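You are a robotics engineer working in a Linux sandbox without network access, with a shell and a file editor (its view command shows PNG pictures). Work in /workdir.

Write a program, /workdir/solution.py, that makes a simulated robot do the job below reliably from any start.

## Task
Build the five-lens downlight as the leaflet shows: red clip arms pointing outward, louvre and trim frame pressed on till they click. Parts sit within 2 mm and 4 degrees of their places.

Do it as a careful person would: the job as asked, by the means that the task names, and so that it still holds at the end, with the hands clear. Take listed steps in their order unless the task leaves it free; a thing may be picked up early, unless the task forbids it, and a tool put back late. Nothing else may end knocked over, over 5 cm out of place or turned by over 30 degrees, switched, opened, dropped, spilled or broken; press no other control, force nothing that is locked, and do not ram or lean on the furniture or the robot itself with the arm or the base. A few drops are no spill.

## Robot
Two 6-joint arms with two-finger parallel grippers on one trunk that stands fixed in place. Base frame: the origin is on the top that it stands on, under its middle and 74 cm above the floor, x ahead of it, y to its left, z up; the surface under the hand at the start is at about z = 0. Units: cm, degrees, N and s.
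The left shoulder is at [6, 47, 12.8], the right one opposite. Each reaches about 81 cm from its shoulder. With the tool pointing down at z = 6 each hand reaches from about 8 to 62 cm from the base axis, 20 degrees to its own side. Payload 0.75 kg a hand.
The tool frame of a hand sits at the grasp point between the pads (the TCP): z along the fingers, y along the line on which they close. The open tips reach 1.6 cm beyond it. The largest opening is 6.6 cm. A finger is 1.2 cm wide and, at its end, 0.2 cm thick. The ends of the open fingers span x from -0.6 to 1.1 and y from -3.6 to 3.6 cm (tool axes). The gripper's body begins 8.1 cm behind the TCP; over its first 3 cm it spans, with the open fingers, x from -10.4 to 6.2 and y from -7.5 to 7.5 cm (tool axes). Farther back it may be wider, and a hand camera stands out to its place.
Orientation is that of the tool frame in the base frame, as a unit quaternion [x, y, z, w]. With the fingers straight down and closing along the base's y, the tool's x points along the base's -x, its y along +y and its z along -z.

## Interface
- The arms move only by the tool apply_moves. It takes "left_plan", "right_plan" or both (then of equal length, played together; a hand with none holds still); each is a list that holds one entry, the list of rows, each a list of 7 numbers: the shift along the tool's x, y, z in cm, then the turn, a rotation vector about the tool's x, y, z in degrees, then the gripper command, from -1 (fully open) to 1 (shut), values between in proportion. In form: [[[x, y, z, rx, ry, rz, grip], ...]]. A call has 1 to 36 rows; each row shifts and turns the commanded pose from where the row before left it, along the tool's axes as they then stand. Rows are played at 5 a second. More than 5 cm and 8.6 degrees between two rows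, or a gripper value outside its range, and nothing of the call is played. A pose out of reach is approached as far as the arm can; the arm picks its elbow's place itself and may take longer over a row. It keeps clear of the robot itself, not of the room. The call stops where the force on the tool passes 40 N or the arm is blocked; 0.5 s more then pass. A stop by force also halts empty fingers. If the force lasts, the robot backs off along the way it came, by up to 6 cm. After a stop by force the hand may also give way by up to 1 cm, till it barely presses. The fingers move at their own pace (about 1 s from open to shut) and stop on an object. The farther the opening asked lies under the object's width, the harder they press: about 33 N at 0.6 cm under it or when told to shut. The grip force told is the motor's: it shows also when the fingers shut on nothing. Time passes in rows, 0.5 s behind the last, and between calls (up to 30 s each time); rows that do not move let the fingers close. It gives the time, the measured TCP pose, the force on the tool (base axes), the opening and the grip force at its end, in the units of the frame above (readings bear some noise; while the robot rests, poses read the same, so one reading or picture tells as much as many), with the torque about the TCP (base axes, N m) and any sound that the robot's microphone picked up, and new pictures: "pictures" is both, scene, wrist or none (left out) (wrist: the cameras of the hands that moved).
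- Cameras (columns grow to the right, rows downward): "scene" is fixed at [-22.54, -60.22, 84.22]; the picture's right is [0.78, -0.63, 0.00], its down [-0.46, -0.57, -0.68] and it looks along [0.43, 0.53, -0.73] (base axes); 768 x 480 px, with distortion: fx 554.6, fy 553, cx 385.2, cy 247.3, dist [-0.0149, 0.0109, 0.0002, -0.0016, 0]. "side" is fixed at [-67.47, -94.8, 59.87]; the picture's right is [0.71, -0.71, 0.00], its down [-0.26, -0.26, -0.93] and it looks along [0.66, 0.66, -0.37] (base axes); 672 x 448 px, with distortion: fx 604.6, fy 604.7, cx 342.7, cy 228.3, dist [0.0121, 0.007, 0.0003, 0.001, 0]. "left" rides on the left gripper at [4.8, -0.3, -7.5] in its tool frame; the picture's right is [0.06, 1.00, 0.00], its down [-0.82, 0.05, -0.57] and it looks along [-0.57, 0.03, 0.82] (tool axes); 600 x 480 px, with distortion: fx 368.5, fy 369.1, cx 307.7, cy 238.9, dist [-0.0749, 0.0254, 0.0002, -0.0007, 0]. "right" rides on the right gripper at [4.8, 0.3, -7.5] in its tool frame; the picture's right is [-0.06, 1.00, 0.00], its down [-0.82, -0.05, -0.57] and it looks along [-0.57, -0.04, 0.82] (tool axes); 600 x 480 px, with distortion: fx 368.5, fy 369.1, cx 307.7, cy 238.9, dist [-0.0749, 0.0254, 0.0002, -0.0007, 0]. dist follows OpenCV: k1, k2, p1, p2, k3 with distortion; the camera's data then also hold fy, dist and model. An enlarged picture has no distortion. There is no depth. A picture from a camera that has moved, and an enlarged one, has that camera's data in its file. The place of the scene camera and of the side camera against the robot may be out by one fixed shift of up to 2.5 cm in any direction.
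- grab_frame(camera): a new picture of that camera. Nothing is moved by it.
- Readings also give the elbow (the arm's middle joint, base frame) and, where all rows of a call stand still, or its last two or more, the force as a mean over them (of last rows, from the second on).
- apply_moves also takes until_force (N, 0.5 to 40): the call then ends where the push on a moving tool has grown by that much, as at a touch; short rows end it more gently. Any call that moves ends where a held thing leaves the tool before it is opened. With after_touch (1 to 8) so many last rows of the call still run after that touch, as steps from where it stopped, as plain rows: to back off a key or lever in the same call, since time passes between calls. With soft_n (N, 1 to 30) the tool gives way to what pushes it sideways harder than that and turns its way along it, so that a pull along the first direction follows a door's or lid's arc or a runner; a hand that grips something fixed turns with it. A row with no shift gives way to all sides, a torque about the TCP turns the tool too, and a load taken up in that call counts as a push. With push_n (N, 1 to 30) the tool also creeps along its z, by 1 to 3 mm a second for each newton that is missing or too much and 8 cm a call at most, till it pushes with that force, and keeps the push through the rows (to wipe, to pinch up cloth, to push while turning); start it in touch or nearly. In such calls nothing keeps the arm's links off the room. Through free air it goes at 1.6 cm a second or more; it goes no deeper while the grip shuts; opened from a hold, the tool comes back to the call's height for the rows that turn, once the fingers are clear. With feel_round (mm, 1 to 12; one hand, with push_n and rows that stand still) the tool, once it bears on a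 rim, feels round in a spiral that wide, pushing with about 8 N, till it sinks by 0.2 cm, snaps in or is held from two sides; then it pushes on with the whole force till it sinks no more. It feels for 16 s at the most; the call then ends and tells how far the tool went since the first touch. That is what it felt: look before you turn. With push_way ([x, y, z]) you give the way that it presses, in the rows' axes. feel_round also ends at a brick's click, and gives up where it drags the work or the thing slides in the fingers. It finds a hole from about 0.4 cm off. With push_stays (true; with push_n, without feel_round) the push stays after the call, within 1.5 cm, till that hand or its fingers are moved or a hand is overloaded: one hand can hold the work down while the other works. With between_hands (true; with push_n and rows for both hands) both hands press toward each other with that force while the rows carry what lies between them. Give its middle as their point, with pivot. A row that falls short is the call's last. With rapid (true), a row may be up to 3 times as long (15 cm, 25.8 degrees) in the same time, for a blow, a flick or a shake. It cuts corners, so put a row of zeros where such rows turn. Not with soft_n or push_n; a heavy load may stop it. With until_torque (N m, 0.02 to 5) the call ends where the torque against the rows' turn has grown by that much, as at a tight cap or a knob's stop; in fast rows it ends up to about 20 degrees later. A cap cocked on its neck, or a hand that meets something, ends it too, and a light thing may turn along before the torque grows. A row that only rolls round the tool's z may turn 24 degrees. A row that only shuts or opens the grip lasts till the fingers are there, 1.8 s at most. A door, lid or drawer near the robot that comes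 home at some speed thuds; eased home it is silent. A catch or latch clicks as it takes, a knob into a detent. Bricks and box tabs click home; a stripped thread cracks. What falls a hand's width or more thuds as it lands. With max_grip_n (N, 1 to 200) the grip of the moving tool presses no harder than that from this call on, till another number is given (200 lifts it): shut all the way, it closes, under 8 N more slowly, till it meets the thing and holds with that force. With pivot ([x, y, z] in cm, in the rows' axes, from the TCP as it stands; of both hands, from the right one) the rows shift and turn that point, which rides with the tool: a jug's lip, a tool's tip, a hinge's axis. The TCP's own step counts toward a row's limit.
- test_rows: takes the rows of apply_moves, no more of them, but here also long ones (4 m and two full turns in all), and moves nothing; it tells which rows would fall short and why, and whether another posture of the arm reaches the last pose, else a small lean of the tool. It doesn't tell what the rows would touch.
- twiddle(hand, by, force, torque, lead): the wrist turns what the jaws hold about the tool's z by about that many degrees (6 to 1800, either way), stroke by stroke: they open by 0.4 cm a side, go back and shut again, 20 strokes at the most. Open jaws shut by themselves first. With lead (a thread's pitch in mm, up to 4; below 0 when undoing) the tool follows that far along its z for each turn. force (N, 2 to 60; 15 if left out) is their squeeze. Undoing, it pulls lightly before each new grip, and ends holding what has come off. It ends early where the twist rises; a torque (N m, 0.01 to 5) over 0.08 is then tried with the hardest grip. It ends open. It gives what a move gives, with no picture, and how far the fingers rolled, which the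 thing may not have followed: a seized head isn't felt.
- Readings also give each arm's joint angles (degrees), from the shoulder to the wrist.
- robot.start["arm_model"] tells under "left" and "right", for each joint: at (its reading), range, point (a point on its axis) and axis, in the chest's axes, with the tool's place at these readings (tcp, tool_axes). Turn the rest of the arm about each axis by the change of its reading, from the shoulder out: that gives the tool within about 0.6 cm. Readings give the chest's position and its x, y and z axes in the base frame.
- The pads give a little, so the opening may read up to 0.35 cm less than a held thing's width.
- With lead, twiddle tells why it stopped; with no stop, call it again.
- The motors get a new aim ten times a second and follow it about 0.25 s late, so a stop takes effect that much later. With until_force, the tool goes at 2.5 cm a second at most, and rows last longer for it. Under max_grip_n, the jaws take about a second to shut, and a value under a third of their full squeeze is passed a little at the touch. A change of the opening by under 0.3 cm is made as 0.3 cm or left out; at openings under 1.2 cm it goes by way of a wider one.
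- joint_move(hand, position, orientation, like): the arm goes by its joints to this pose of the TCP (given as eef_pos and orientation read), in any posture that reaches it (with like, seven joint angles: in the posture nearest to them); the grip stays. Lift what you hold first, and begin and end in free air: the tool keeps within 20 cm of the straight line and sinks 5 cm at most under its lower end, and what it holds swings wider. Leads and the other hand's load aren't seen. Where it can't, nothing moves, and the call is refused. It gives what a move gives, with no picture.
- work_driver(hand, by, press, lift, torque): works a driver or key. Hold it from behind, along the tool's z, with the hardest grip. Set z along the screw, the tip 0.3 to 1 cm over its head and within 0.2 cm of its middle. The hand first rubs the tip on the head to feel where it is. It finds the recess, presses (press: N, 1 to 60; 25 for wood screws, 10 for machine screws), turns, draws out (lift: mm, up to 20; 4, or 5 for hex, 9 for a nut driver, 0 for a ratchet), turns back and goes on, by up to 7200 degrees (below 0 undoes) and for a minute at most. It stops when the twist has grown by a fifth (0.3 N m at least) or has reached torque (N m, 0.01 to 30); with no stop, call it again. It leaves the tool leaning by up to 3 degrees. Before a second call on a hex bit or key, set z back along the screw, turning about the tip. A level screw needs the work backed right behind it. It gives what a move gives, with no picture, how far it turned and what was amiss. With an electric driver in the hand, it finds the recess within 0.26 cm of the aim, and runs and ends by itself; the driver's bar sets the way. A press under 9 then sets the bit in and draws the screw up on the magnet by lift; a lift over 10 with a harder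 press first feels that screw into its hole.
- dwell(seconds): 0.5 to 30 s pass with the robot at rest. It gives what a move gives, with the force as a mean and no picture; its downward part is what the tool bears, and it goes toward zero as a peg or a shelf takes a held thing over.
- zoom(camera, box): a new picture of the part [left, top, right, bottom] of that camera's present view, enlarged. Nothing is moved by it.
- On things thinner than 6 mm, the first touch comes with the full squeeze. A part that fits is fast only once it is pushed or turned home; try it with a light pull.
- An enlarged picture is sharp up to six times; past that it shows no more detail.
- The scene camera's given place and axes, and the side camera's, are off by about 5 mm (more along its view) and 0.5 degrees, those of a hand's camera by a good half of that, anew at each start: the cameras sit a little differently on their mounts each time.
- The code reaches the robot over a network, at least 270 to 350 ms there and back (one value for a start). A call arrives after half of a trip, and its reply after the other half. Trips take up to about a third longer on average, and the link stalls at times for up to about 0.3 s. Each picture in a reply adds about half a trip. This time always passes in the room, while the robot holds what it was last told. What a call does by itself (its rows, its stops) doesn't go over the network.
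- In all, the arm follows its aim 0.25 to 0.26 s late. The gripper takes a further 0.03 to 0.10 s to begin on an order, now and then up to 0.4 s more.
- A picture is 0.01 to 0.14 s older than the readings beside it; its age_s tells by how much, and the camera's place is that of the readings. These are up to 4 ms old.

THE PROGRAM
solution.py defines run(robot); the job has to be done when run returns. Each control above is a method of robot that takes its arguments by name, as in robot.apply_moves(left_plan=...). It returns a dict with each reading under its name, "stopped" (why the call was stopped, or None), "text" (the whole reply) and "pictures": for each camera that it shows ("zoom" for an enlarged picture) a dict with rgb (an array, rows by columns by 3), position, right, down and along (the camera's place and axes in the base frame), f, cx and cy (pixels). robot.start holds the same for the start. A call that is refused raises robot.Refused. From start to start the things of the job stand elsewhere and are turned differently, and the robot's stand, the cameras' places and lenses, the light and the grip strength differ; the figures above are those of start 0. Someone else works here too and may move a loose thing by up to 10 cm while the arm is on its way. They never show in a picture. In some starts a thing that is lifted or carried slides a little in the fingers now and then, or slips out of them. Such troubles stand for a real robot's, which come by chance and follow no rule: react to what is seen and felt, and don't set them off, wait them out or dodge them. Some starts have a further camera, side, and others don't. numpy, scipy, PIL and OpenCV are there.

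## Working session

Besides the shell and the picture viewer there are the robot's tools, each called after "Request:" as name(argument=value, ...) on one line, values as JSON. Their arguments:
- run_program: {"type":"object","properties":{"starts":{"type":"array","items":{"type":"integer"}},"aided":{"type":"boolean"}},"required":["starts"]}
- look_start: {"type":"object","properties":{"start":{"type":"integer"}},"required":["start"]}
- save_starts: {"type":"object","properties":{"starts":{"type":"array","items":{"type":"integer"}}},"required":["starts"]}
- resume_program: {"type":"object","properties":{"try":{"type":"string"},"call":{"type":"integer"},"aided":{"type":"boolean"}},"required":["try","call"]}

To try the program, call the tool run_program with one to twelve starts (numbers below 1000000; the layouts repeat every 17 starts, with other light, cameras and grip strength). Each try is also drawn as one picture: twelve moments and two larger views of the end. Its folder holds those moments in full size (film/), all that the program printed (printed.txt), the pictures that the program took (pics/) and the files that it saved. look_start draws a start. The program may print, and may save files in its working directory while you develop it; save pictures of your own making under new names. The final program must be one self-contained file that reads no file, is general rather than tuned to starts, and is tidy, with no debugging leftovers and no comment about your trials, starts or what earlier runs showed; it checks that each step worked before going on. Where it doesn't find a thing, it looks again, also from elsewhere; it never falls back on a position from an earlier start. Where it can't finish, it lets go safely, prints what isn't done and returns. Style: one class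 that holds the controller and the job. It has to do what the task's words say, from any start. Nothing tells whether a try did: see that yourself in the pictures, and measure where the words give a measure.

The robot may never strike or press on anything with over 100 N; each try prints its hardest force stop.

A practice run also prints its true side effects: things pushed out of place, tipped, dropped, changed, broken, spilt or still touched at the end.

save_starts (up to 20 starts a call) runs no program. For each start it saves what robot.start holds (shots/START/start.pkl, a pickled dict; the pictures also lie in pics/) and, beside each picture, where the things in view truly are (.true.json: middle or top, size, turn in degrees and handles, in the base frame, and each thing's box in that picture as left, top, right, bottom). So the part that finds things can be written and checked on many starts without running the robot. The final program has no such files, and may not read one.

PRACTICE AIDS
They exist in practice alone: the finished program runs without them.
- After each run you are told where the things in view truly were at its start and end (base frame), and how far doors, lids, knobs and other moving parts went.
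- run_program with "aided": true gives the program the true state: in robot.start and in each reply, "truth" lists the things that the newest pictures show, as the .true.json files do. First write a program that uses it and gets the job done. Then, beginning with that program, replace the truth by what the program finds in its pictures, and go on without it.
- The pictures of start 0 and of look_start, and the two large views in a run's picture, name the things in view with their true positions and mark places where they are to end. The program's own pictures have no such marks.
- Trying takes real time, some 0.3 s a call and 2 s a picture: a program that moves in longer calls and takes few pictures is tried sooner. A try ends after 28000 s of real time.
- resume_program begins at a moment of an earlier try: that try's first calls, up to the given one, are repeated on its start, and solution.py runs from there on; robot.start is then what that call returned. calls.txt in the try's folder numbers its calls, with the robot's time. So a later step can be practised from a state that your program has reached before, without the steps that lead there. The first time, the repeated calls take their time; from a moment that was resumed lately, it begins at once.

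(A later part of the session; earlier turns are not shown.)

```bash
cd /workdir; cat dev/src/h_job*
```

```text
    # ---- handling parts

    def choose_grasp(self, hand, thing, extra):
        """The best grasp, given an extra cost for each.  The thing's pose is turned to suit it."""
        poses = thing.pose @ symmetries(thing.kind)
        choices = grasps(thing.kind)[0]
        swing = np.abs(posture(hand, poses[:, None] @ choices) - self.joints(hand)).max(-1)
        cost = self.pick_costs(hand, thing) + extra + np.nan_to_num(swing) / 60
        if cost.min() == np.inf:
            raise Setback(f"the {thing.kind} cannot be gripped as planned")
        row, column = np.unravel_index(cost.argmin(), cost.shape)
        thing.pose = poses[row]
        return choices[column]

    def balk(self, hand, pose, penalty, spread=25):
        """Make postures within about spread degrees of this pose's less attractive from now on."""
        self.balked.append((hand, posture(hand, pose), penalty, spread))

    def approach(self, hand, thing, extra):
        """Bring the open hand above a thing, look at it, and return the grasp for it."""
        self.make_way_for(hand)
        thing.seen_by = None
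        for fold in [1.5] * 15 + [0] * 5:  # the elbow should have room to fold a little further
            grasp = self.choose_grasp(hand, thing, extra)
            self.opening[hand] = min(width_of(thing.kind, thing.pose) + PLAY, FULL_GAP)
            line = thing.pose @ grasp @ np.array([shift(z=z) for z in np.linspace(APPROACH, -0.6, 6)])
            if thing.seen_by and norm(between(self.pose(hand), line[0]) / [1, 1, 1, 5, 5, 5]) < 3.5:
                down = posture(hand, line)
                if np.isfinite(down).all() and self.passable(hand, [*down, *down[::-1] + fold * np.eye(6)[2]]):
                    return grasp
                self.balk(hand, thing.pose @ grasp, 60, 12)
            elif self.travel(hand, line[0]):
                if thing not in self.take_stock(hand):
                    self.follow(self.view(hand, self.state["pictures"][hand]), thing, 30)
                thing.seen_by = hand
            else:
                self.balk(hand, thing.pose @ grasp, 30)
        raise Setback(f"there is no way to the {thing.kind}")

    def over_carrier(self, pose):
        """How far the fingertips of a hand at this pose are above the top of the lens carrier."""
        tips = box(-0.505, 0.505, -1.3, 1.3, 0, 0)
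        return carry(inv(self.body.pose) @ pose, tips)[:, 2].min() - CARRIER_TOP

    def pick(self, hand, thing, extra=0.0):
        """Pick a thing up, steering the fingers round it by the hand's camera."""
        kind, grasp = thing.kind, self.approach(hand, thing, extra)
        self.log("grasp", seen_from(np.eye(4), grasp))
        astray = kind == "lens" and self.on_body(thing.pose)

        def goal(height=0.0):
            pose = thing.pose @ grasp
            floor = floor_under(kind, thing.pose) - 0.1
            lift = floor - carry(pose, finger_shape(self.opening[hand], 9).corners)[:, 2].min()
            return shift(z=max(lift, astray * (0.35 - self.over_carrier(pose)), 0)) @ pose @ shift(z=height)

        self.balk(hand, goal(), 8)  # taken back once the grasp holds
        for height in (3.0, 0.7):
            self.reach(hand, goal(height), 0.12)
            self.follow(self.look(hand), thing)
        self.settle(hand, goal(0.35), 0.06, 4)
        if self.lower(hand, goal(), 0.15 if astray else 0.3) > 0.45:
            raise Setback(f"the fingers are blocked beside the {kind}")
        self.set_opening(hand, WIDTH[kind] - 1.0)
        thing.propped = kind == "clip" and self.clearance(
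            placed_balls(thing.pose, part_balls(kind)), [thing], floor=-9) < 0
        thing.in_hand, thing.misses, self.held[hand] = inv(self.pose(hand)) @ thing.pose, 0, thing
        excess = self.gap(hand) - width_of(kind, thing.pose) + 0.1
        if excess < 0.2 and not on_side(kind, thing.pose):
            thing.in_hand = squared(kind, thing.in_hand)
        if not -0.4 < excess < (0.1 if astray else 0.4 + 2 * abs(grasp[2, 1])):
            self.let_go(hand)
            self.lose(thing)
            raise Setback(f"the fingers missed the {kind}")
        self.lift(hand)
        self.check_hold(hand, self.grab(hand), margin=0.03)
        self.balked.pop()
        self.last_seen = []

    def lift(self, hand):
        """Lift the part that has just been gripped.  If it lies under a clip's arm, draw it out first."""
        part = self.held[hand]
        shape = shape_of(part.kind)
        for clip in self.fitted("clip") if part is not self.body and not self.on_body(part.pose) else ():
            arm = carry(inv(part.pose) @ clip.pose, np.linspace([0.5, 0, 0], [3, 0, 0], 4))
            if np.maximum(shape.low - arm, arm - shape.high)[:, :2].max(1).min() < 1.1:
                self.glide(hand, shift(*4.5 * clip.pose[:2, X], 0.3) @ self.pose(hand), 0.5)
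        self.glide(hand, shift(z=5) @ self.pose(hand), 1.0)

    def lose(self, thing):
        """Strike a thing off the list, and remember where to look for it first."""
        self.mislaid |= self.on_body(thing.pose)
        self.last_seen, thing.seen_by = [thing.pose[:2, 3]], None
        if thing in self.things:
            self.things.remove(thing)

    def let_go(self, hand):
        """Open the fingers a little and lift them clear."""
        part, self.held[hand] = self.held[hand], None
        self.note(part.kind, self.pose(hand) @ part.in_hand, part)
        self.set_opening(hand, max(WIDTH[part.kind], self.gap(hand)) + 0.9)
        if part.kind in TOPPLED:  # it leans on the lower finger, and falls as that is drawn out
            self.glide(hand, self.pose(hand) @ shift(z=4), 0.4)
            self.lose(part)
        self.glide(hand, shift(z=2.5) @ self.pose(hand), 0.6, rest=0)
        self.glide(hand, shift(z=4.5) @ self.pose(hand))

    def lower(self, hand, goal, stride=0.3):
        """Step down to goal, or until something bears or stops the hand.  Returns the height that is left."""
        owed, free_aim = 0.0, self.aim[hand]
        while owed < 0.6:
            error = between(self.pose(hand), goal)
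            height = -error[2]
            if height < 0.06:
                return height
            error[2] = -min(height + 0.03, stride)
            error[3:5] -= np.clip(error[3:5], -0.4, 0.4)
            if not self.nudge(hand, error * np.r_[[owed < 0.2] * 2, 1, [owed < 0.2] * 3]):
                return (self.pose(hand) - goal)[2, 3]
            sunk = height - (self.pose(hand) - goal)[2, 3]
            owed = max(owed - error[2] - 1.3 * sunk, 0.0)
            if self.bearing(hand):
                break
            if sunk > 0.08:
                free_aim = self.aim[hand]
        self.play(hand, [free_aim])
        return (self.pose(hand) - goal)[2, 3]

    def press(self, hand, most, sink):
        """Push straight down, harder and harder up to most newtons, until it clicks or the hand
        has sunk by sink."""
        start, nominal, top = self.aim[hand], self.joints(hand), self.pose(hand)
        give = -np.degrees(np.degrees(jacobian(hand, nominal)[2]) / 100 / STIFFNESS)  # per newton
        trim, clicks = np.zeros(6), self.clicks
        for force in range(4, most + 1, 2):
            if not self.play(hand, [start + give * force + trim]):
                return
            self.log("press", force, between(top, self.pose(hand)), self.state[f"{hand}_wrist_force"])
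            if self.clicks > clicks or (top - self.pose(hand))[2, 3] > sink:
                break
            drift = ((self.pose(hand) - top) @ inv(WRIST_TO_PINCH))[:2, 3]
            trim += posture(hand, shift(*-drift) @ top) - nominal
        self.play(hand, np.linspace(self.aim[hand], start, 4)[1:])

    def press_home(self, part):
        """Press with both fingertips on the rim of a part that lies on its seat."""
        top = symmetries(part.kind) @ shift(z=shape_of(part.kind).high[2])
        touches = (top[:, None] @ turn(Y, [0, 6, -6, 12, -12])).reshape(-1, 4, 4)
        costs = np.array([self.pose_costs(hand, part.pose @ touches, self.assembly()) for hand in HANDS])
        row, column = np.unravel_index(costs.argmin(), costs.shape)
        hand, touch, clicks = HANDS[row], touches[column], self.clicks
        self.see_body(hand)
        self.opening[hand] = PRESSED[part.kind]
        if not self.travel(hand, part.pose @ touch @ shift(z=6)):
            raise Setback(f"there is no way to the {part.kind}")
        for height in (3.0, 0.6):
            self.note("body", self.track(self.look(hand), self.body, 21))
            self.reach(hand, part.pose @ touch @ shift(z=height), 0.1)
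        self.lower(hand, shift(z=-0.5) @ part.pose @ touch)
        self.press(hand, 36, 0.5)
        self.glide(hand, shift(z=5) @ self.pose(hand), 1.0)
        part.fast = self.clicks > clicks
        if self.inspect(hand, [part]) or not part.fast:
            raise Setback(f"the {part.kind} did not click")

    def set_down(self, hand, pose):
        """Stand the held part on the table at pose."""
        part = self.held[hand]
        if not self.travel(hand, shift(z=7) @ pose @ inv(part.in_hand)):
            self.balk(hand, pose @ inv(part.in_hand), 30)
            raise Setback(f"there is no way to set the {part.kind} down")
        self.take_stock(hand)
        self.check_hold(hand, self.state["pictures"][hand], strict=False)
        under = self.known("kit") * int(on_stands(part.kind, pose))
        if self.clearance(placed_balls(pose, part_balls(part.kind)), under, floor=-9) < 0.3:
            raise Setback("something is in the way")
        goal = pose @ inv(part.in_hand)
        self.reach(hand, shift(z=1.2) @ goal, 0.3)
        self.lower(hand, shift(z=-1.5) @ goal)
        self.let_go(hand)
        part.seen_by = None

    def over_seat(self, hand, seat, height=0.0):
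        """The hand's pose when its part is that far above a seat."""
        return self.body.pose @ seat @ shift(z=height) @ inv(self.held[hand].in_hand)

    def line_up(self, hand, seat):
        """Find the body exactly, and bring the held part over a seat.  The part hides its seat,
        so the body is seen from both sides, which also cancels errors in the hand's heading."""
        fits = []
        for pause in pauses(self.held[hand].kind):
            if fits:
                self.reach(hand, self.over_seat(hand, seat @ pause), 0.3)
            elif not self.travel(hand, self.over_seat(hand, seat @ pause)):
                self.balk(hand, self.over_seat(hand, seat, HOVER), 30)
                raise Setback("there is no way to the body")
            picture = self.grab(hand)
            self.check_hold(hand, picture)
            self.body.seen_by = None
            fits.append(self.track(self.view(hand, picture), self.body, steady=True))
            self.note("body", fits[-1]).seen_by = hand
        self.log("two sides", seen_from(fits[1], fits[2]))
        self.note("body", moved(fits[1], between(fits[1], fits[2]) / 2))
        self.reach(hand, self.over_seat(hand, seat, height=HOVER), 0.2)

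    def place(self, hand, seat):
        """Put the held part into a seat, given in the body's frame, and let go of it."""
        part, kind, clicks = self.held[hand], self.held[hand].kind, self.clicks
        self.line_up(hand, seat)
        for _ in range(4):
            self.reach(hand, self.over_seat(hand, seat, height=ENTRY[kind] + 0.38), 0.05, 0.8)
            if not self.check_hold(hand, self.grab(hand)):
                break
        else:
            part.misses += 1
            raise Setback(f"the {kind} keeps sliding in the fingers")
        self.log("entry", between(self.pose(hand), self.over_seat(hand, seat)))
        if kind == "lens":  # it is let go before the fingertips touch the carrier and jolt the others
            goal = self.over_seat(hand, seat, height=max(0.15 - self.over_carrier(self.over_seat(hand, seat)), 0.55))
            if self.lower(hand, shift(z=0.1) @ goal, 0.2) < 0.1:
                self.settle(hand, goal, 0.1, 4)
        else:
            self.lower(hand, self.over_seat(hand, seat, height=-0.15))
        self.check_hold(hand, self.grab(hand), margin=0.12)
        error = seen_from(self.body.pose @ seat, self.pose(hand) @ part.in_hand)
        self.log("lowered", error)
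        highest, farthest = RELEASE[kind]
        if error[2] + 0.12 * abs(error[4]) * (kind not in SMALL) > highest or norm(error[:2]) > farthest:
            self.glide(hand, shift(z=4) @ self.pose(hand), 0.8)
            part.misses += 1
            raise Setback(f"the {kind} did not go in")
        if kind == "louvre" and self.clicks == clicks:  # the trim would slip, so it is pressed from above
            self.press(hand, 28, 0.25)
        self.let_go(hand)
        part.fast = kind in PRESSED and self.clicks > clicks
        self.set_seat(part, seat)

    # ---- checking

    def set_seat(self, part, seat):
        """Record that a part is in a seat, or with None, that it is not."""
        part.seat = seat
        self.product = assembled([thing for thing in self.things if thing.seat is not None])
        self.note("body", self.body.pose)

    def side_view(self, hand, distance=20, steep=20, anew=False, along=0.0):
        """A view of the body from the side, aimed that far along it; with anew, from somewhere
        else than last time.  None if the hand cannot get there."""
        target = standing(*self.body.pose[:2, 3], heading_of(self.body.pose), 3.0) @ shift(along)
        return self.look(hand) if self.face(hand, target, distance, steep, across=True, anew=anew) else None

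    def see_body(self, hand):
        """Find the body with a hand's camera."""
        for _ in range(3):
            if not self.search(["body"], self.last_seen):
                break
            body, view = self.body, self.side_view(hand, 20 if self.body.seen_by == hand else 26)
            if view is None:
                break
            try:
                self.note("body", self.track(view, body, 15 if body.seen_by == hand else 60))
                body.seen_by = hand
                return
            except Setback:
                if body not in self.take_stock(hand):
                    self.lose(body)
        raise Setback("the body cannot be seen")

    def fit_body(self, view, parts, reach):
        """The best fit of the body while parts that should be in their seats may be askew or missing."""
        guesses = variants(view, self.body.pose, (-2, 0, 2), (-0.03, 0, 0.03))
        rest = assembled([thing for thing in self.things if thing.seat is not None and thing not in parts])
        fits = [locate(view, self.product, guesses, reach)]
        if parts[0].kind not in SMALL:  # a long part that is askew draws the fit of the whole along
            in_front = [(shape_of(part.kind), fits[0].pose @ part.seat) for part in parts]
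            fits.append(locate(view, rest, guesses + [fits[0].pose], reach, in_front))
        if max(found.support for found in fits) < 0.55:
            fits.append(locate(view, rest, guesses, 45))
        return max(fits, key=lambda found: found.support)

    def judge(self, view, part):
        """How much a view speaks for a part being in its seat (above 0) or against it, and the
        best fit of the part otherwise.  None if the view does not show the seat."""
        shape = shape_of(part.kind)
        rest = assembled([thing for thing in self.things if thing.seat is not None and thing is not part])
        others = [(rest, self.body.pose)]
        found = fit(view, shape, part.pose, others, spread=(0.1, 0.5) if part.kind == "lens" else (0.3, 3.0))
        if found.share < 0.4:
            return None
        limits = np.array([0.25, 0.25, 0.45 if part.kind in PRESSED else 0.3, 5, 6, 5])
        error = np.abs(seen_from(part.pose, found.pose) / limits).max()
        score = min(found.support - 0.48, 0.3 * (1 - error))
        self.log("judge", part.kind, round(found.support, 2), round(found.share, 2), seen_from(part.pose, found.pose))
        if part.kind == "lens":
            options = dict(keep=4, reaches=(4, 3, 2, 2), spread=(0.15, 4))
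            strays = [locate(view, shape, part.pose @ guesses, 3, others, **options)
                      for guesses in ASTRAY[:1 if score > 0.2 else None]]
            self.log("   wedged", *[round(stray.support, 2) for stray in strays])
            stray = max((stray for stray in strays if abs(seen_from(part.pose, stray.pose)[X]) < PITCH / 2 + 0.05),
                        key=lambda stray: stray.support, default=found)
            score, found = min(score, found.support - stray.support + 0.03), stray
        elif score < 0:
            slides = (0,) if part.kind == "clip" else (-1, 0, 1)
            guesses = [part.pose @ shift(x, 0, z) for x, z in product(slides, (0.4, 1.0))]
            found = max(found, locate(view, shape, guesses, 15, others), key=lambda f: f.support)
        if score < 0.08: self.log("   stray", round(found.support, 2), seen_from(part.pose, found.pose))
        return score, found

    def inspect(self, hand, parts, doubt=0.0):
        """Check that parts sit in their seats, if need be from two sides.  Unseats and returns
        those that don't."""
        body, verdicts, pending = self.body, {part: [] for part in parts}, parts
        steep = 50 if any(part.kind == "lens" for part in parts) else 20

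        def total(part):
            return sum(score + part.fast for score, _ in verdicts[part]) - doubt

        for eye, anew in product((hand, HANDS[hand == "left"]), (False, True)):
            along = 0.6 * np.mean([part.seat[X, 3] for part in pending]) * (anew or eye != hand)
            view = self.side_view(eye, 20, steep, anew, along)
            if view is None:
                continue
            seen = self.fit_body(view, parts, 15 if body.seen_by == eye else 45)
            self.log("inspect", round(seen.support, 2))
            if seen.support < 0.38:
                with suppress(Setback):
                    self.see_body(eye)
                continue
            self.note("body", seen.pose).seen_by = eye
            for part in pending:
                verdict = self.judge(view, part)
                if verdict:
                    verdict[1].pose = inv(body.pose) @ verdict[1].pose
                    verdicts[part].append(verdict)
            pending = [part for part in pending if len(verdicts[part]) < 1 + (total(part) < 0.08)]
            if not pending:
                break
        wrong = [part for part in parts if total(part) < 0]
        for part in wrong:
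            self.set_seat(part, None)
            best = max((found for _, found in verdicts[part]), key=lambda found: found.support, default=None)
            if best and best.support > 0.45 + 1.6 * doubt:
                part.pose = body.pose @ best.pose
            else:
                self.lose(part)
        return wrong

    def confirm(self, hand, parts):
        """Make sure that parts sit in their seats before going on."""
        wrong = self.inspect(hand, parts)
        self.shaken = False
        if wrong:
            raise Setback(f"a {wrong[0].kind} does not sit right")

    def fitted(self, *kinds):
        return [thing for thing in self.things if thing.kind in kinds and thing.seat is not None]

    # ---- the job

    def free_seats(self, kind):
        taken = [thing.seat[:3, 3] for thing in self.fitted(kind)]
        return [seat for seat in SEATS[kind] if all(norm(seat[:3, 3] - place) > 1 for place in taken)]

    def to_do(self):
        return [kind for kind in SEATS for _ in self.free_seats(kind)]

    def seek(self, kind, count=1):
        """Search for parts, and stand one up if it has toppled.  Returns whether all were found."""
        for _ in range(4):
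            if not self.search([kind] * count, self.last_seen):
                self.fallen.add(kind)
                return False
            if self.known(kind):
                return True
            part = next(thing for thing in self.things if upright(thing.kind) == kind)
            self.pick(self.best_hand(part), part)
            self.put_away()
        raise Setback(f"the {kind} could not be stood up")

    def set_up_body(self):
        """Leave the body where the arms can work on it, or clear such a place and carry it there.
        Returns whether it was moved."""
        body = self.body
        for _ in range(6):
            if body not in self.held.values():
                self.put_away()
            if not self.seek("body"):
                raise Setback("the body was not found")
            site, blockers = self.choose_site()
            self.log("site", None if site is None else (site[:2, 3], heading_of(site)), [b.kind for b in blockers])
            self.site = body.pose if site is None else site
            if site is None:
                return False
            if not blockers:
                break
            self.pick(self.best_hand(blockers[0]), blockers[0])
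        else:
            raise Setback("the place for the body could not be cleared")
        if not self.holder():
            extra = {hand: self.moving_costs(hand, site) for hand in HANDS}
            hand = min(HANDS, key=lambda hand: (self.pick_costs(hand, body) + extra[hand]).min())
            self.pick(hand, body, extra[hand])
        hand, sites = self.holder(), site @ symmetries("body")
        self.set_down(hand, sites[self.pose_costs(hand, sites @ inv(body.in_hand), self.assembly()).argmin()])
        self.see_body(hand)
        return True

    def check_seats(self, kind, doubt):
        """See whether a part that has gone missing lies in or on a free seat."""
        places, seats = self.last_seen, self.free_seats(kind)
        strays = [Thing(kind, self.body.pose @ seat) for seat in seats]
        for stray, seat in zip(strays, seats):
            self.things.append(stray)
            self.set_seat(stray, seat)
        self.inspect(self.body.seen_by or "left", strays, doubt)
        self.last_seen, self.mislaid = places, False

    def find(self, kind):
        """Make sure that the loose parts of this kind are known, or have fallen into their seats."""
        if not self.seek("body"):
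            raise Setback("the body was not found")
        if self.mislaid and not any(self.on_body(thing.pose) for thing in self.known(kind)):
            self.check_seats(kind, 0.1)
        if self.free_seats(kind) and not self.seek(kind, len(self.free_seats(kind))):
            self.check_seats(kind, 0.02)
            if self.free_seats(kind) and not self.known(kind):
                raise Setback(f"no {kind} was found")

    def fetch(self, kind):
        """Pick up a part of this kind, if possible with a grasp that lets it be fitted, or else
        move the body first."""
        body, options = self.body, []
        fitting = {hand: np.min([self.direct_costs(hand, kind, body.pose @ seat)
                                 for seat in self.free_seats(kind)], 0) for hand in HANDS}
        astray = [thing for thing in self.known(kind) if np.all(np.abs(inv(body.pose) @ thing.pose)[:2, 3] < [12, 2])]
        for hand, thing in product(HANDS, astray or self.known(kind)):
            extra = np.minimum(fitting[hand], 40)
            options.append(((self.pick_costs(hand, thing) + extra).min() - (body.seen_by == hand), hand, thing, extra))
        cost, hand, thing, extra = min(options, key=lambda option: option[0])
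        awkward = min(costs.min() for costs in fitting.values()) > HOPELESS or kind == "board" and cost > 39
        if awkward and self.persist(self.set_up_body):
            return
        self.log("fetch", kind, hand, round(cost, 1), thing.pose[:3, 3])
        if cost == np.inf:
            places = [thing.pose[:2, 3] for thing in self.known(kind)]
            self.search([kind] * (len(places) + 1), places)
            raise Setback(f"the {kind} is out of reach")
        if cost < 39 and body.seen_by != hand:
            self.see_body(hand)
        self.pick(hand, thing, extra)

    def add(self, kind):
        """Fit one part of this kind, by way of the table if it needs a new grasp."""
        for _ in range(5):
            if not self.holder():
                self.find(kind)
                if not self.free_seats(kind):
                    return
                self.fetch(kind)
            if not self.holder():
                continue
            hand, body = self.holder(), self.body
            part, seats = self.held[hand], self.free_seats(kind)
            grasp = inv(part.in_hand)
            self.log("in hand", seen_from(np.eye(4), grasp), self.gap(hand))
            usable = suits(kind, grasp, spare=1.0) and part.misses < 3 and not part.propped
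            if kind in PRESSED and self.shaken:
                self.confirm(hand, self.fitted("clip") + self.fitted("lens") * (kind == "louvre"))
            if usable and body.seen_by != hand and min(
                    self.place_costs(hand, kind, body.pose @ seat, grasp[None]).min() for seat in seats) < HOPELESS:
                self.see_body(hand)
            cost = np.array([self.place_costs(hand, kind, body.pose @ seat, grasp[None])[:, 0] for seat in seats])
            if usable and cost.min() < HOPELESS:
                cost += np.abs(symmetries(kind, True)[:, 0, 1]) * 3
                number, variant = np.unravel_index(cost.argmin(), cost.shape)
                self.place(hand, seats[number] @ symmetries(kind, True)[variant])
                self.confirm(hand, self.fitted(*SMALL) if kind in SMALL and not self.free_seats(kind) else [part])
                return
            self.set_down(hand, self.choose_rest(hand, seats))
        raise Setback(f"no grasp of the {kind} lets it be fitted")

    def next_step(self):
        """Do what comes next in the leaflet's order, given what is done."""
        part = self.holder() and self.held[self.holder()]
        loose = [thing for thing in self.fitted(*PRESSED) if not thing.fast]
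        if part is self.body:
            self.set_up_body()
        elif part and part.kind != self.undone()[0]:
            self.put_away()
        elif loose:
            self.press_home(loose[0])
        else:
            self.add(self.to_do()[0])

    def undone(self):
        return [thing.kind for thing in self.fitted(*PRESSED) if not thing.fast] + self.to_do()

    def recover(self):
        """After a setback, lift the hands clear and forget what they no longer hold."""
        self.shaken = True
        for hand in HANDS:
            part = self.held[hand]
            if self.dropped(hand):
                self.held[hand] = None
                self.lose(part)
                self.fallen.add(upright(part.kind))
                self.last_seen, self.mislaid = [self.pose(hand)[:2, 3]], True
            if self.pose(hand)[2, 3] < 9:
                self.glide(hand, shift(z=10 - self.pose(hand)[2, 3]) @ self.pose(hand), 1.0)

    def look_anew(self):
        """Forget the loose things, in case one of them was mistaken, and look for them again."""
        for thing in self.things:
            thing.evidence = 0.0
        self.things = [thing for thing in self.things if thing.kind not in SEATS or thing.seat is not None
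                       or self.carried(thing) or self.on_body(thing.pose)]
        self.balked = []
        self.look_round()

    def persist(self, step, *arguments, tries=9):
        """Carry out a step, and try it again after a setback."""
        for attempt in range(tries):
            try:
                if attempt in (4, 7):
                    self.look_anew()
                return step(*arguments)
            except Setback as setback:
                print(f"Setback: {setback}.")
                self.recover()
                if attempt == tries - 1:
                    raise

    def put_away(self):
        """Set down whatever is still held, gently, wherever there is room."""
        hand = self.holder()
        if hand:
            self.set_down(hand, self.choose_rest(hand, []))

    def build(self):
        """Do the whole job, and say what is left undone if that proves impossible."""
        with suppress(Setback):
            self.persist(self.survey)
            self.persist(self.search, ["body"] + self.to_do())
            self.persist(self.set_up_body)
            for _ in range(30):
                if self.undone():
                    self.persist(self.next_step)
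            if not self.undone():
                self.inspect(self.body.seen_by or "left", self.fitted("clip"))
        with suppress(Setback):
            self.persist(self.put_away, tries=3)
        for hand in HANDS:
            if self.held[hand] and self.park(hand):
                with suppress(Setback):
                    self.lower(hand, shift(z=-self.pose(hand)[2, 3]) @ self.pose(hand), 0.5)
                self.let_go(hand)
            self.park(hand)
        print("Not done: " + ", ".join(self.undone()) if self.undone() else "The downlight is built.")

    def log(self, *words):
        pass


def run(robot):
    Downlight(robot).build()
```

```bash
cd /workdir; cat dev/src/a_head.py dev/src/b_shapes.py
```

```text
"""Assemble the five-lens downlight with two arms and their hand cameras.

Lengths are in cm, angles in degrees, and poses are 4 x 4 matrices in the base
frame.  A hand's pose is that of its pinch frame: the origin lies between the
very ends of the fingers, z points up to the wrist and x towards the camera.
A part's frame has x along its length and z up, as it stands in the product.
"""
import re
from contextlib import suppress
from dataclasses import dataclass
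from functools import lru_cache
from itertools import product
from types import SimpleNamespace

import cv2
import numpy as np
from numpy.linalg import inv, norm
from scipy.linalg import null_space
from scipy.spatial import ConvexHull
from scipy.spatial.transform import Rotation

X, Y, Z = 0, 1, 2
HANDS = ("left", "right")


# ---------------------------------------------------------------- rigid motions

def shift(x=0.0, y=0.0, z=0.0):
    pose = np.eye(4)
    pose[:3, 3] = x, y, z
    return pose


def turn(axis, degrees):
    """A turn about X, Y or Z, or a stack of them for an array of angles."""
    angle = np.radians(degrees)
    pose = np.tile(np.eye(4), np.shape(angle) + (1, 1))
    i, j = (axis + 1) % 3, (axis + 2) % 3
    pose[..., i, i] = pose[..., j, j] = np.cos(angle)
    pose[..., j, i] = np.sin(angle)
    pose[..., i, j] = -np.sin(angle)
    return pose


def moved(pose, step):
    """The pose after a shift and a turn about its origin, both in base axes."""
    result = shift(*(pose[:3, 3] + step[:3]))
    result[:3, :3] = Rotation.from_rotvec(step[3:], degrees=True).as_matrix() @ pose[:3, :3]
    return result


def between(start, end):
    """The step for which moved(start, step) is end."""
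    rotation = Rotation.from_matrix(end[:3, :3] @ start[:3, :3].T)
    return np.r_[end[:3, 3] - start[:3, 3], rotation.as_rotvec(degrees=True)]


def seen_from(frame, pose):
    """The step from frame to pose, in the frame's own axes."""
    return between(np.eye(4), inv(frame) @ pose)


def carry(pose, points):
    """Points of a frame (or of a stack of frames) in the outer frame."""
    return points @ np.swapaxes(pose[..., :3, :3], -1, -2) + pose[..., None, :3, 3]


def tilt_of(pose):
    return np.degrees(np.arccos(np.clip(pose[..., 2, 2], -1, 1)))


def heading_of(pose):
    return np.degrees(np.arctan2(pose[1, 0], pose[0, 0]))


def standing(x, y, heading, z=0.0):
    return shift(x, y, z) @ turn(Z, heading)


# ------------------------------------------------------------------------- arms

SHOULDER = {"left": (6.0, 47.0, 12.8), "right": (6.0, -47.0, 12.8)}
ELBOW = (6.0, 0.0, 30.0)
FOREARM = 30.0
TOOL_TO_PINCH = shift(0.365, 0, 1.65) @ turn(X, 180)
WRIST_TO_PINCH = shift(19.97) @ turn(Y, 90) @ TOOL_TO_PINCH
# Turned further inwards than this, the waist brings the arm against its own foot.
JOINT_LOW = {"left": [-75, -60, -68, -150, 12, -171], "right": [-48, -60, -68, -150, 12, -171]}
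JOINT_HIGH = {"left": [48, 68, 84, 150, 123, 171], "right": [75, 68, 84, 150, 123, 171]}
DEAD_BAND = np.array([0.33, 0.7, 0.5, 0.1, 0.1, 0.3])  # lost to friction, each way
STIFFNESS = np.array([43.0, 265.0, 227.0, 10.0, 37.0, 10.0])  # N m per radian
FULL_GAP = 6.6

# Balls (x, y, z, radius) that cover the links, each in its link's frame.
UPPER_ARM_BALLS = np.array([[0, 0, z, 4.5] for z in (10, 16, 22)]
                           + [[x, y, 30, 3.2] for x in (0.5, 6) for y in (-2.5, 2.5)])
FOREARM_BALLS = np.array([[x, 0, 0, 4.0] for x in (5, 10, 15, 20, 25, 30)])
GRIPPER_BALLS = np.array(
    [[-0.4, y, 12.0, 2.7] for y in (-5, -2, 2, 5)]
    + [[x, y, 12.2, 2.7] for x in (-4.5, -8.2) for y in (-1.5, 1.5)]
    + [[4.0, 0, 11.0, 2.2], [-0.4, 0, 16.5, 3.5], [-5.0, 0, 16.0, 3.0]])


def link_poses(hand, joints):
    """Poses of upper arm, forearm and hand for one posture or a stack of them."""
    q = np.moveaxis(joints, -1, 0)
    upper = shift(*SHOULDER[hand]) @ turn(Z, q[0]) @ turn(Y, q[1])
    fore = upper @ shift(*ELBOW) @ turn(Y, q[2])
    wrist = fore @ shift(FOREARM) @ turn(X, q[3]) @ turn(Y, q[4]) @ turn(X, q[5])
    return upper, fore, wrist @ WRIST_TO_PINCH


def hand_pose(hand, joints):
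    return link_poses(hand, joints)[2]


def posture(hand, pose, reached=False):
    """Elbow-up joint angles for hand poses; NaN where they are out of reach, unless
    the arm is known to have reached them."""
    wrist = pose @ inv(WRIST_TO_PINCH)
    x, y, z = np.moveaxis(wrist[..., :3, 3] - SHOULDER[hand], -1, 0)
    out, upper = np.hypot(x, y), norm(ELBOW)
    span = np.hypot(out, z)
    cosine = (upper ** 2 + span ** 2 - FOREARM ** 2) / (2 * upper * span)
    rise = np.arctan2(z, out) + np.arccos(np.where(cosine < 1, cosine, 1 if reached else np.nan))
    waist = np.degrees(np.arctan2(y, x))
    shoulder = np.degrees(np.arctan2(ELBOW[2], ELBOW[0]) - rise)
    dip = -np.degrees(np.arctan2(z - upper * np.sin(rise), out - upper * np.cos(rise)))
    m = turn(Y, -dip) @ turn(Z, -waist) @ wrist
    angles = [np.arctan2(m[..., 1, 0], -m[..., 2, 0]), np.arccos(np.clip(m[..., 0, 0], -1, 1)),
              np.arctan2(m[..., 0, 1], m[..., 0, 2])]
    return np.stack([waist, shoulder, dip - shoulder, *np.degrees(angles)], -1)


def joint_room(hand, joints):
    """Degrees left to the nearest joint limit; negative beyond it or out of reach."""
    room = np.minimum(joints - JOINT_LOW[hand], JOINT_HIGH[hand] - joints).min(-1)
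    return np.nan_to_num(room, nan=-1.0)


def jacobian(hand, joints):
    """The hand's step for one degree of each joint."""
    poses = hand_pose(hand, joints + np.vstack([np.zeros(6), np.eye(6) * 1e-3]))
    return np.array([between(poses[0], pose) for pose in poses[1:]]).T * 1e3


def placed_balls(pose, balls):
    centres = carry(pose, balls[:, :3])
    return np.concatenate([centres, np.broadcast_to(balls[:, 3:], centres[..., :1].shape)], -1)


def arm_balls(hand, joints, extra=None):
    """Balls that cover an arm, and extra ones that ride in its hand."""
    riding = GRIPPER_BALLS if extra is None else np.vstack([GRIPPER_BALLS, extra])
    links = zip(link_poses(hand, joints), (UPPER_ARM_BALLS, FOREARM_BALLS, riding))
    return np.concatenate([placed_balls(pose, balls) for pose, balls in links], -2)


def finger_corners(gap, side, low, high):
    """Corners of a stretch of a finger, which widens towards the wrist."""
    return np.array([[x, side * (gap / 2 + y), z] for z in (low, high)
                     for x in (-0.505 - 0.164 * z, 0.505 + 0.229 * z)
                     for y in (0, 0.15 + 0.327 * z)])


def finger_balls(gap):
    """Small balls that line both fingers."""
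    balls = []
    for side, z in product((1, -1), (0.1, 0.5, 1.0, 1.7, 2.6, 4.0, 6.0, 8.0)):
        radius = min(0.08 + 0.165 * z, 1.0)
        for x in np.linspace(radius - 0.505 - 0.164 * z, 0.505 + 0.229 * z - radius, 3):
            balls.append([x, side * (gap / 2 + radius), z, radius])
    return np.array(balls)


# ----------------------------------------------------------------------- shapes

WHITE, BLACK, BEIGE, YELLOW, RED, STEEL, SHADE, GREY, GREEN, DARK, GLASS = range(11)
PALETTE = np.array([[235, 232, 225], [84, 82, 82], [225, 205, 155], [240, 180, 40], [225, 65, 45],
                    [92, 88, 80], [95, 95, 85], [140, 138, 140], [74, 110, 87], [30, 30, 30],
                    [170, 172, 172]], float)
PITCH = 2.7
STATIONS = PITCH * np.arange(-2, 3)
SIDES = (1, -1)


def box(x0, x1, y0, y1, z0, z1):
    return np.array(list(product((x0, x1), (y0, y1), (z0, z1))), float)


def cone(bottom_radius, top_radius, z0, z1, x=0.0, facets=20):
    angle = np.arange(facets) * 2 * np.pi / facets
    circle = np.c_[np.cos(angle), np.sin(angle), 0 * angle] * 2 / (1 + np.cos(np.pi / facets))
    return np.vstack([circle * bottom_radius + [x, 0, z0], circle * top_radius + [x, 0, z1]])


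def walls(outer, inner, z0, z1):
    """Four boxes that frame an opening; outer and inner are half length and half width."""
    (x, y), (a, b) = outer, inner
    return ([box(-x, x, s * b, s * y, z0, z1) for s in SIDES]
            + [box(s * a, s * x, -b, b, z0, z1) for s in SIDES])


def painted(colour, solids):
    return [(corners, colour) for corners in solids]


def body_solids():
    solids = [box(-7.2, 7.2, -1.7, 1.7, 0, 1.77)]
    for end in SIDES:
        solids.append(box(end * 7.02, end * 7.2, -1.7, 1.7, 1.77, 2.8))
        solids += [box(end * 1.3, end * 7.02, s * 1.52, s * 1.7, 1.77, 2.8) for s in SIDES]
        solids += [wall + [end * 7.65, 0, 0] for wall in walls((0.45, 1.03), (0.16, 0.74), 0, 2.06)]
    return painted(WHITE, solids)


def board_solids():
    diodes = [cone(0.28, 0.28, 0.16, 0.29, x, 10) for x in STATIONS]
    return painted(WHITE, [box(-6.8, 6.8, -1.3, 1.3, 0, 0.16)]) + painted(YELLOW, diodes)


def carrier_solids():
    holes = [cone(0.975, 0.975, 1.29, 1.303, x) for x in STATIONS]
    return painted(BEIGE, [box(-6.85, 6.85, -1.35, 1.35, 0, 1.3)]) + painted(SHADE, holes)


def lens_solids():
    return painted(GLASS, [cone(1.19, 1.18, 0.98, 1.6), cone(0.47, 0.95, 0, 0.98)])


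def clip_solids():
    arm = shift(z=0.38) @ turn(Y, -5)
    sleeve = np.vstack([box(1.91, 3.51, -0.85, 0.85, -0.09, 0.09),
                        box(1.99, 3.43, -0.77, 0.77, -0.18, 0.18)])
    wires = [carry(arm, box(0.2, 1.91, s * 0.57, s * 0.72, -0.075, 0.075)) for s in SIDES]
    coil = carry(turn(X, 90), cone(0.48, 0.48, -0.8, 0.8, facets=14))
    blade = box(-0.38, -0.18, -0.7, 0.7, -1.82, -0.38)
    return painted(RED, [carry(arm, sleeve)]) + painted(STEEL, [coil, blade] + wires)


def louvre_solids():
    def ribs(opening, z):
        """The sides and cross pieces between the five funnels, cut at a height."""
        ends = np.r_[-7.2, (STATIONS[:, None] + [-opening, opening]).ravel(), 7.2].reshape(-1, 2)
        return ([box(-7.2, 7.2, s * opening, s * 1.7, z, z) for s in SIDES]
                + [box(*span, -opening, opening, z, z) for span in ends])

    funnels = [np.vstack(cuts) for cuts in zip(ribs(0.895, 1.2), ribs(1.245, 2.6))]
    return painted(BLACK, walls((7.2, 1.7), (6.9, 1.4), 0, 1.2) + funnels)


def trim_solids():
    return painted(WHITE, walls((8.15, 2.7), (6.65, 1.25), 0.92, 1.2)
                   + walls((7.45, 1.95), (7.25, 1.75), 0, 0.92))


def kit_solids():
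    solids = [box(-11, 11, -8.5, 8.5, 0, 0.6), box(-10.3, 10.3, 4.0, 7.65, 0.6, 1.7)]
    solids += [box(s * 1.9, s * 2.8, -6.6, -4.5, 0.6, 1.9) for s in SIDES]
    solids += [box(s * 4.1, s * 4.9, -1.9, 1.9, 0.6, 1.5) for s in SIDES]
    holes = [cone(1.0, 1.0, 1.69, 1.703, x, 14) + [0, 5.83, 0] for x in 4.22 * np.arange(-2, 3)]
    return painted(GREY, solids) + painted(SHADE, holes)


def leaflet_solids():
    return painted(WHITE, [carry(turn(Y, 27.2), box(0, 0.1, -21, 21, 0, 29.7))])


SOLIDS = {"body": body_solids, "board": board_solids, "carrier": carrier_solids,
          "lens": lens_solids, "clip": clip_solids, "louvre": louvre_solids,
          "trim": trim_solids, "kit": kit_solids, "leaflet": leaflet_solids}
# A part that is dropped may roll over by these angles.  It then counts as a kind of its own.
TOPPLED = {"toppled body": 90, "toppled carrier": 90, "toppled louvre": 90,
           "overturned body": 180, "overturned louvre": 180}


def upright(kind):
    return kind.split()[-1]


def make_shape(solids, spacing=0.2, stations=False):
    """Faces of convex solids for ray casting, and points along their edges."""
    planes, colours, owners, marks = [], [], [], []
    for number, (corners, colour) in enumerate(solids):
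        hull = ConvexHull(corners)
        _, first, face = np.unique(hull.equations.round(5) + 0.0, axis=0,
                                   return_index=True, return_inverse=True)
        planes.append(hull.equations[first])
        colours += [colour] * len(first)
        owners += [number] * len(first)
        for i, k in product(range(len(hull.simplices)), range(3)):
            j = hull.neighbors[i, k]
            if j > i and face[i] != face[j]:
                a, b = corners[np.delete(hull.simplices[i], k)]
                count = max(1, round(norm(b - a) / spacing))
                sides = np.r_[(b - a) / norm(b - a), hull.equations[i, :3], hull.equations[j, :3]]
                marks += [np.r_[a + (b - a) * (n + 0.5) / count, sides] for n in range(count)]
    marks, owners = np.array(marks), np.array(owners)
    corners = np.vstack([corners for corners, _ in solids])
    return SimpleNamespace(
        solids=solids, planes=np.vstack(planes), colours=np.array(colours), owners=owners, corners=corners,
        points=marks[:, :3], tangents=marks[:, 3:6], normals=(marks[:, 6:9], marks[:, 9:]),
        low=corners.min(0), high=corners.max(0), stations=stations)


@lru_cache
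def shape_of(kind):
    if kind in TOPPLED:
        shape = shape_of(upright(kind))
        lying = resting(upright(kind), turn(X, TOPPLED[kind]) @ shift(z=-shape.high[Z] / 2))
        return make_shape([(carry(lying, corners), colour) for corners, colour in shape.solids])
    spacing = {"lens": 0.1, "clip": 0.07, "kit": 0.5, "leaflet": 1.0}.get(kind, 0.2)
    return make_shape(SOLIDS[kind](), spacing, kind in ("board", "carrier", "louvre"))


def assembled(parts):
    """The shape of the body with parts in their seats."""
    added = [(carry(part.seat, corners), colour) for part in parts for corners, colour in shape_of(part.kind).solids]
    return make_shape(shape_of("body").solids + added, 0.15, bool(parts))


def finger_shape(gap, spacing):
    return make_shape(painted(DARK, [finger_corners(gap, side, 0, 4) for side in SIDES]), spacing)


def cast(shape, pose, origin, rays):
    """Where rays first meet a shape, in ray lengths, and the faces that they meet."""
    planes = shape.planes @ inv(pose)
    above = planes @ np.r_[origin, 1] + 1e-9
    order = np.lexsort((above < 0, shape.owners))  # solid by solid, the front faces first
    nearness = np.float32(planes[order, :3] / -above[order, None]) @ np.float32(rays.T)
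    ends = np.cumsum(np.bincount(2 * shape.owners + (above < 0)))
    best, faces = np.full(len(rays), 1e-9, np.float32), np.zeros(len(rays), int)
    for front, back, end in zip([0, *ends[1::2]], ends[::2], ends[1::2]):
        if back > front:
            entry = nearness[front:back].min(0)
            hit = np.flatnonzero(entry > np.maximum(nearness[back:end].max(0), best))
            best[hit], faces[hit] = entry[hit], front + nearness[front:back, hit].argmin(0)
    return np.where(best > 1e-8, 1 / best, np.inf), order[faces]


# The seats of the parts in the body's frame, in the leaflet's order.
SEATS = {"board": [shift(z=1.8)], "carrier": [shift(z=1.98)],
         "lens": [shift(x, 0, 2.32) for x in STATIONS],
         "clip": [turn(Z, angle) @ shift(7.95, 0, 2.6) for angle in (0, 180)],
         "louvre": [shift(z=2.8)], "trim": [shift(z=4.48)]}
# How high above its seat a part begins to go in, and how high and far aside it may be let go.
ENTRY = {"board": 1.08, "carrier": 0.92, "lens": 1.03, "clip": 1.32, "louvre": 0.95, "trim": 0.92}
RELEASE = {"board": (0.93, 0.35), "carrier": (0.4, 0.3), "lens": (0.88, 0.4), "clip": (1.17, 0.28),
           "louvre": (0.8, 0.35), "trim": (0.77, 0.35)}
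CARRIER_TOP = 3.28
SMALL = ("lens", "clip")
PRESSED = {"louvre": 2.75, "trim": 3.0}  # the opening at which the fingertips bear on the rim
WIDTH = {"body": 3.4, "board": 2.6, "carrier": 2.7, "lens": 2.4, "clip": 1.6, "louvre": 3.4, "trim": 5.4}
# The point of a part that the pads close on (x, z), and how far the fingertips reach past it.
PINCH = {"body": (0, 1.15, 0.6), "board": (0, 0.08, 0.5), "carrier": (0, 0.78, 0.5),
         "lens": (0, 1.31, 0.52), "clip": (0.12, 0, 0.45), "louvre": (0, 1.6, 0.7), "trim": (0, 1.06, 0.8)}
# How the hand may lean along a part for the fingers to stay clear as it is fitted.
LEAN = {"body": (-60, 60), "board": (-15, 15), "carrier": (-15, 15), "lens": (-30, 30),
        "clip": (-5, 25), "louvre": (-10, 10), "trim": (-10, 10)}


def resting(kind, attitude):
    """A part's pose when it lies on level ground in that attitude."""
    return shift(z=-carry(attitude, shape_of(kind).corners)[:, 2].min()) @ attitude


WIDTH.update({kind: 2 * shape_of(kind).high[Y] for kind in TOPPLED})
PINCH.update({kind: (0, shape_of(kind).high[Z] - 0.3, 0.9) for kind in TOPPLED})


def on_stands(kind, pose):
    """Whether this is the LED board, lying on the two stands of the kitting board."""
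    return kind == "board" and 1.0 < pose[2, 3] < 2.2 and tilt_of(pose) < 5


def on_side(kind, pose):
    """Whether this is a clip that lies on its side.  It is then gripped from end to end."""
    return kind == "clip" and abs(pose[2, Y]) > 0.7


def width_of(kind, pose):
    return 4.65 if on_side(kind, pose) else WIDTH[kind]


def floor_under(kind, pose):
    """How low the fingertips may go beside a part."""
    return carry(pose, shape_of(kind).corners)[:, 2].min() - 1.0 * on_stands(kind, pose)


@lru_cache
def bounds_of(kind):
    """Convex hulls, as planes, that together enclose a thing."""
    shape = shape_of(kind)
    groups = [box(*np.c_[shape.low, shape.high].ravel())]
    if kind == "kit":
        groups = [corners for corners, colour in shape.solids if colour == GREY]
    elif kind == "leaflet":  # with a berth higher up, since its place is only roughly known
        groups = [np.vstack([box(0, 19.3, -21, 21, 0, 0), box(2.4, 19.3, -22.5, 22.5, 8, 8),
                             box(12.7, 15, -22.5, 22.5, 28, 28)])]
    return [np.unique(ConvexHull(corners).equations.round(5), axis=0) for corners in groups]


@lru_cache
def part_balls(kind):
    """A row of balls that covers a part."""
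    shape = shape_of(kind)
    _, y, z = (shape.low + shape.high) / 2
    radius = norm((shape.high - shape.low)[1:]) / 2
    ends = shape.low[0] + radius / 2, shape.high[0] - radius / 2
    return np.array([[x, y, z, radius] for x in np.linspace(*ends, 7)])


def symmetries(kind, seated=False):
    """Turns that leave a part as it is; in its seat, those that leave room for the fingers."""
    if kind == "lens":
        return turn(Z, np.array([0, 20, -20, 180, 200, 160]) if seated else np.arange(0, 360, 15))
    return turn(Z, np.array([0] if kind == "clip" or kind in TOPPLED else [0, 180]))


@lru_cache
def grasps(kind):
    """Hand poses in a part's frame, and how awkward each is."""
    x, z, depth = PINCH[kind]
    slides = (0,) if kind in SMALL else (0, 2.5, -2.5, 4.5, -4.5, 5.8, -5.8)[kind == "toppled body":]
    leans = range(-75, 61, 5) if kind == "clip" else range(-60, 61, 10)
    flips = (0,) if len(symmetries(kind)) > 1 else (0, 180)
    square = product(slides, leans, flips, (0,), (depth, 0.1) if kind == "board" else (depth,))
    rolled = product(slides[:1] + slides[-2:], range(-60, 61, 20), flips, (-32, -24, -16, 16, 24, 32), (depth,))
    poses, costs = [], []
    for slide, lean, flip, roll, past in dict.fromkeys([*square, *rolled]):
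        poses.append(shift(x + slide, 0, z) @ turn(Y, lean) @ turn(X, roll) @ turn(Z, flip) @ shift(z=-past))
        costs.append(abs(slide) / 2 + abs(lean) / (4 if kind in PRESSED else 10) + flip / 90
                     + abs(roll) + 20 * (depth - past))
    for flip, lean in product((90, -90), (-60, -50, -40, 45, 55, 65, 74)) if kind == "clip" else ():
        poses.append(turn(Y, -34) @ shift(1.0, 0, -1.3) @ turn(Z, flip) @ turn(Y, lean) @ shift(z=-depth))
        costs.append(abs(lean - 55) / 20)
    return np.array(poses), np.array(costs)


def squared(kind, in_hand):
    """A part's pose in the hand once the pads have turned it square and centred it."""
    pivot = shift(z=PINCH[kind][2])
    pose = pivot.copy()
    pose[:3, :3] = Rotation.align_vectors([0, np.sign(in_hand[Y, Y]), 0], in_hand[:3, Y])[0].as_matrix()
    pose = pose @ inv(pivot) @ in_hand
    pose[Y, 3] = 0.0
    return pose


def suits(kind, grasp, spare=0.0):
    """Whether a part can be fitted with that grasp; spare widens the limits."""
    x, z, depth = PINCH[kind]
    pinched = (grasp @ shift(z=depth))[..., :3, 3] - [x, 0, z]
    lean = np.degrees(np.arctan2(grasp[..., 0, 2], grasp[..., 2, 2]))
    low, high = LEAN[kind]
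    return ((np.abs(pinched[..., 0]) < 0.01 + (0.3 if kind in SMALL else 0.6) * spare)
            & (pinched[..., 2] > -0.01 - 0.45 * spare) & (pinched[..., 2] < depth - 0.05)
            & (norm(grasp[..., ::2, Y], axis=-1) < 0.01 + 0.12 * spare)
            & (lean > low - 0.1 - 7 * spare) & (lean < high + 0.1 + 7 * spare))
```

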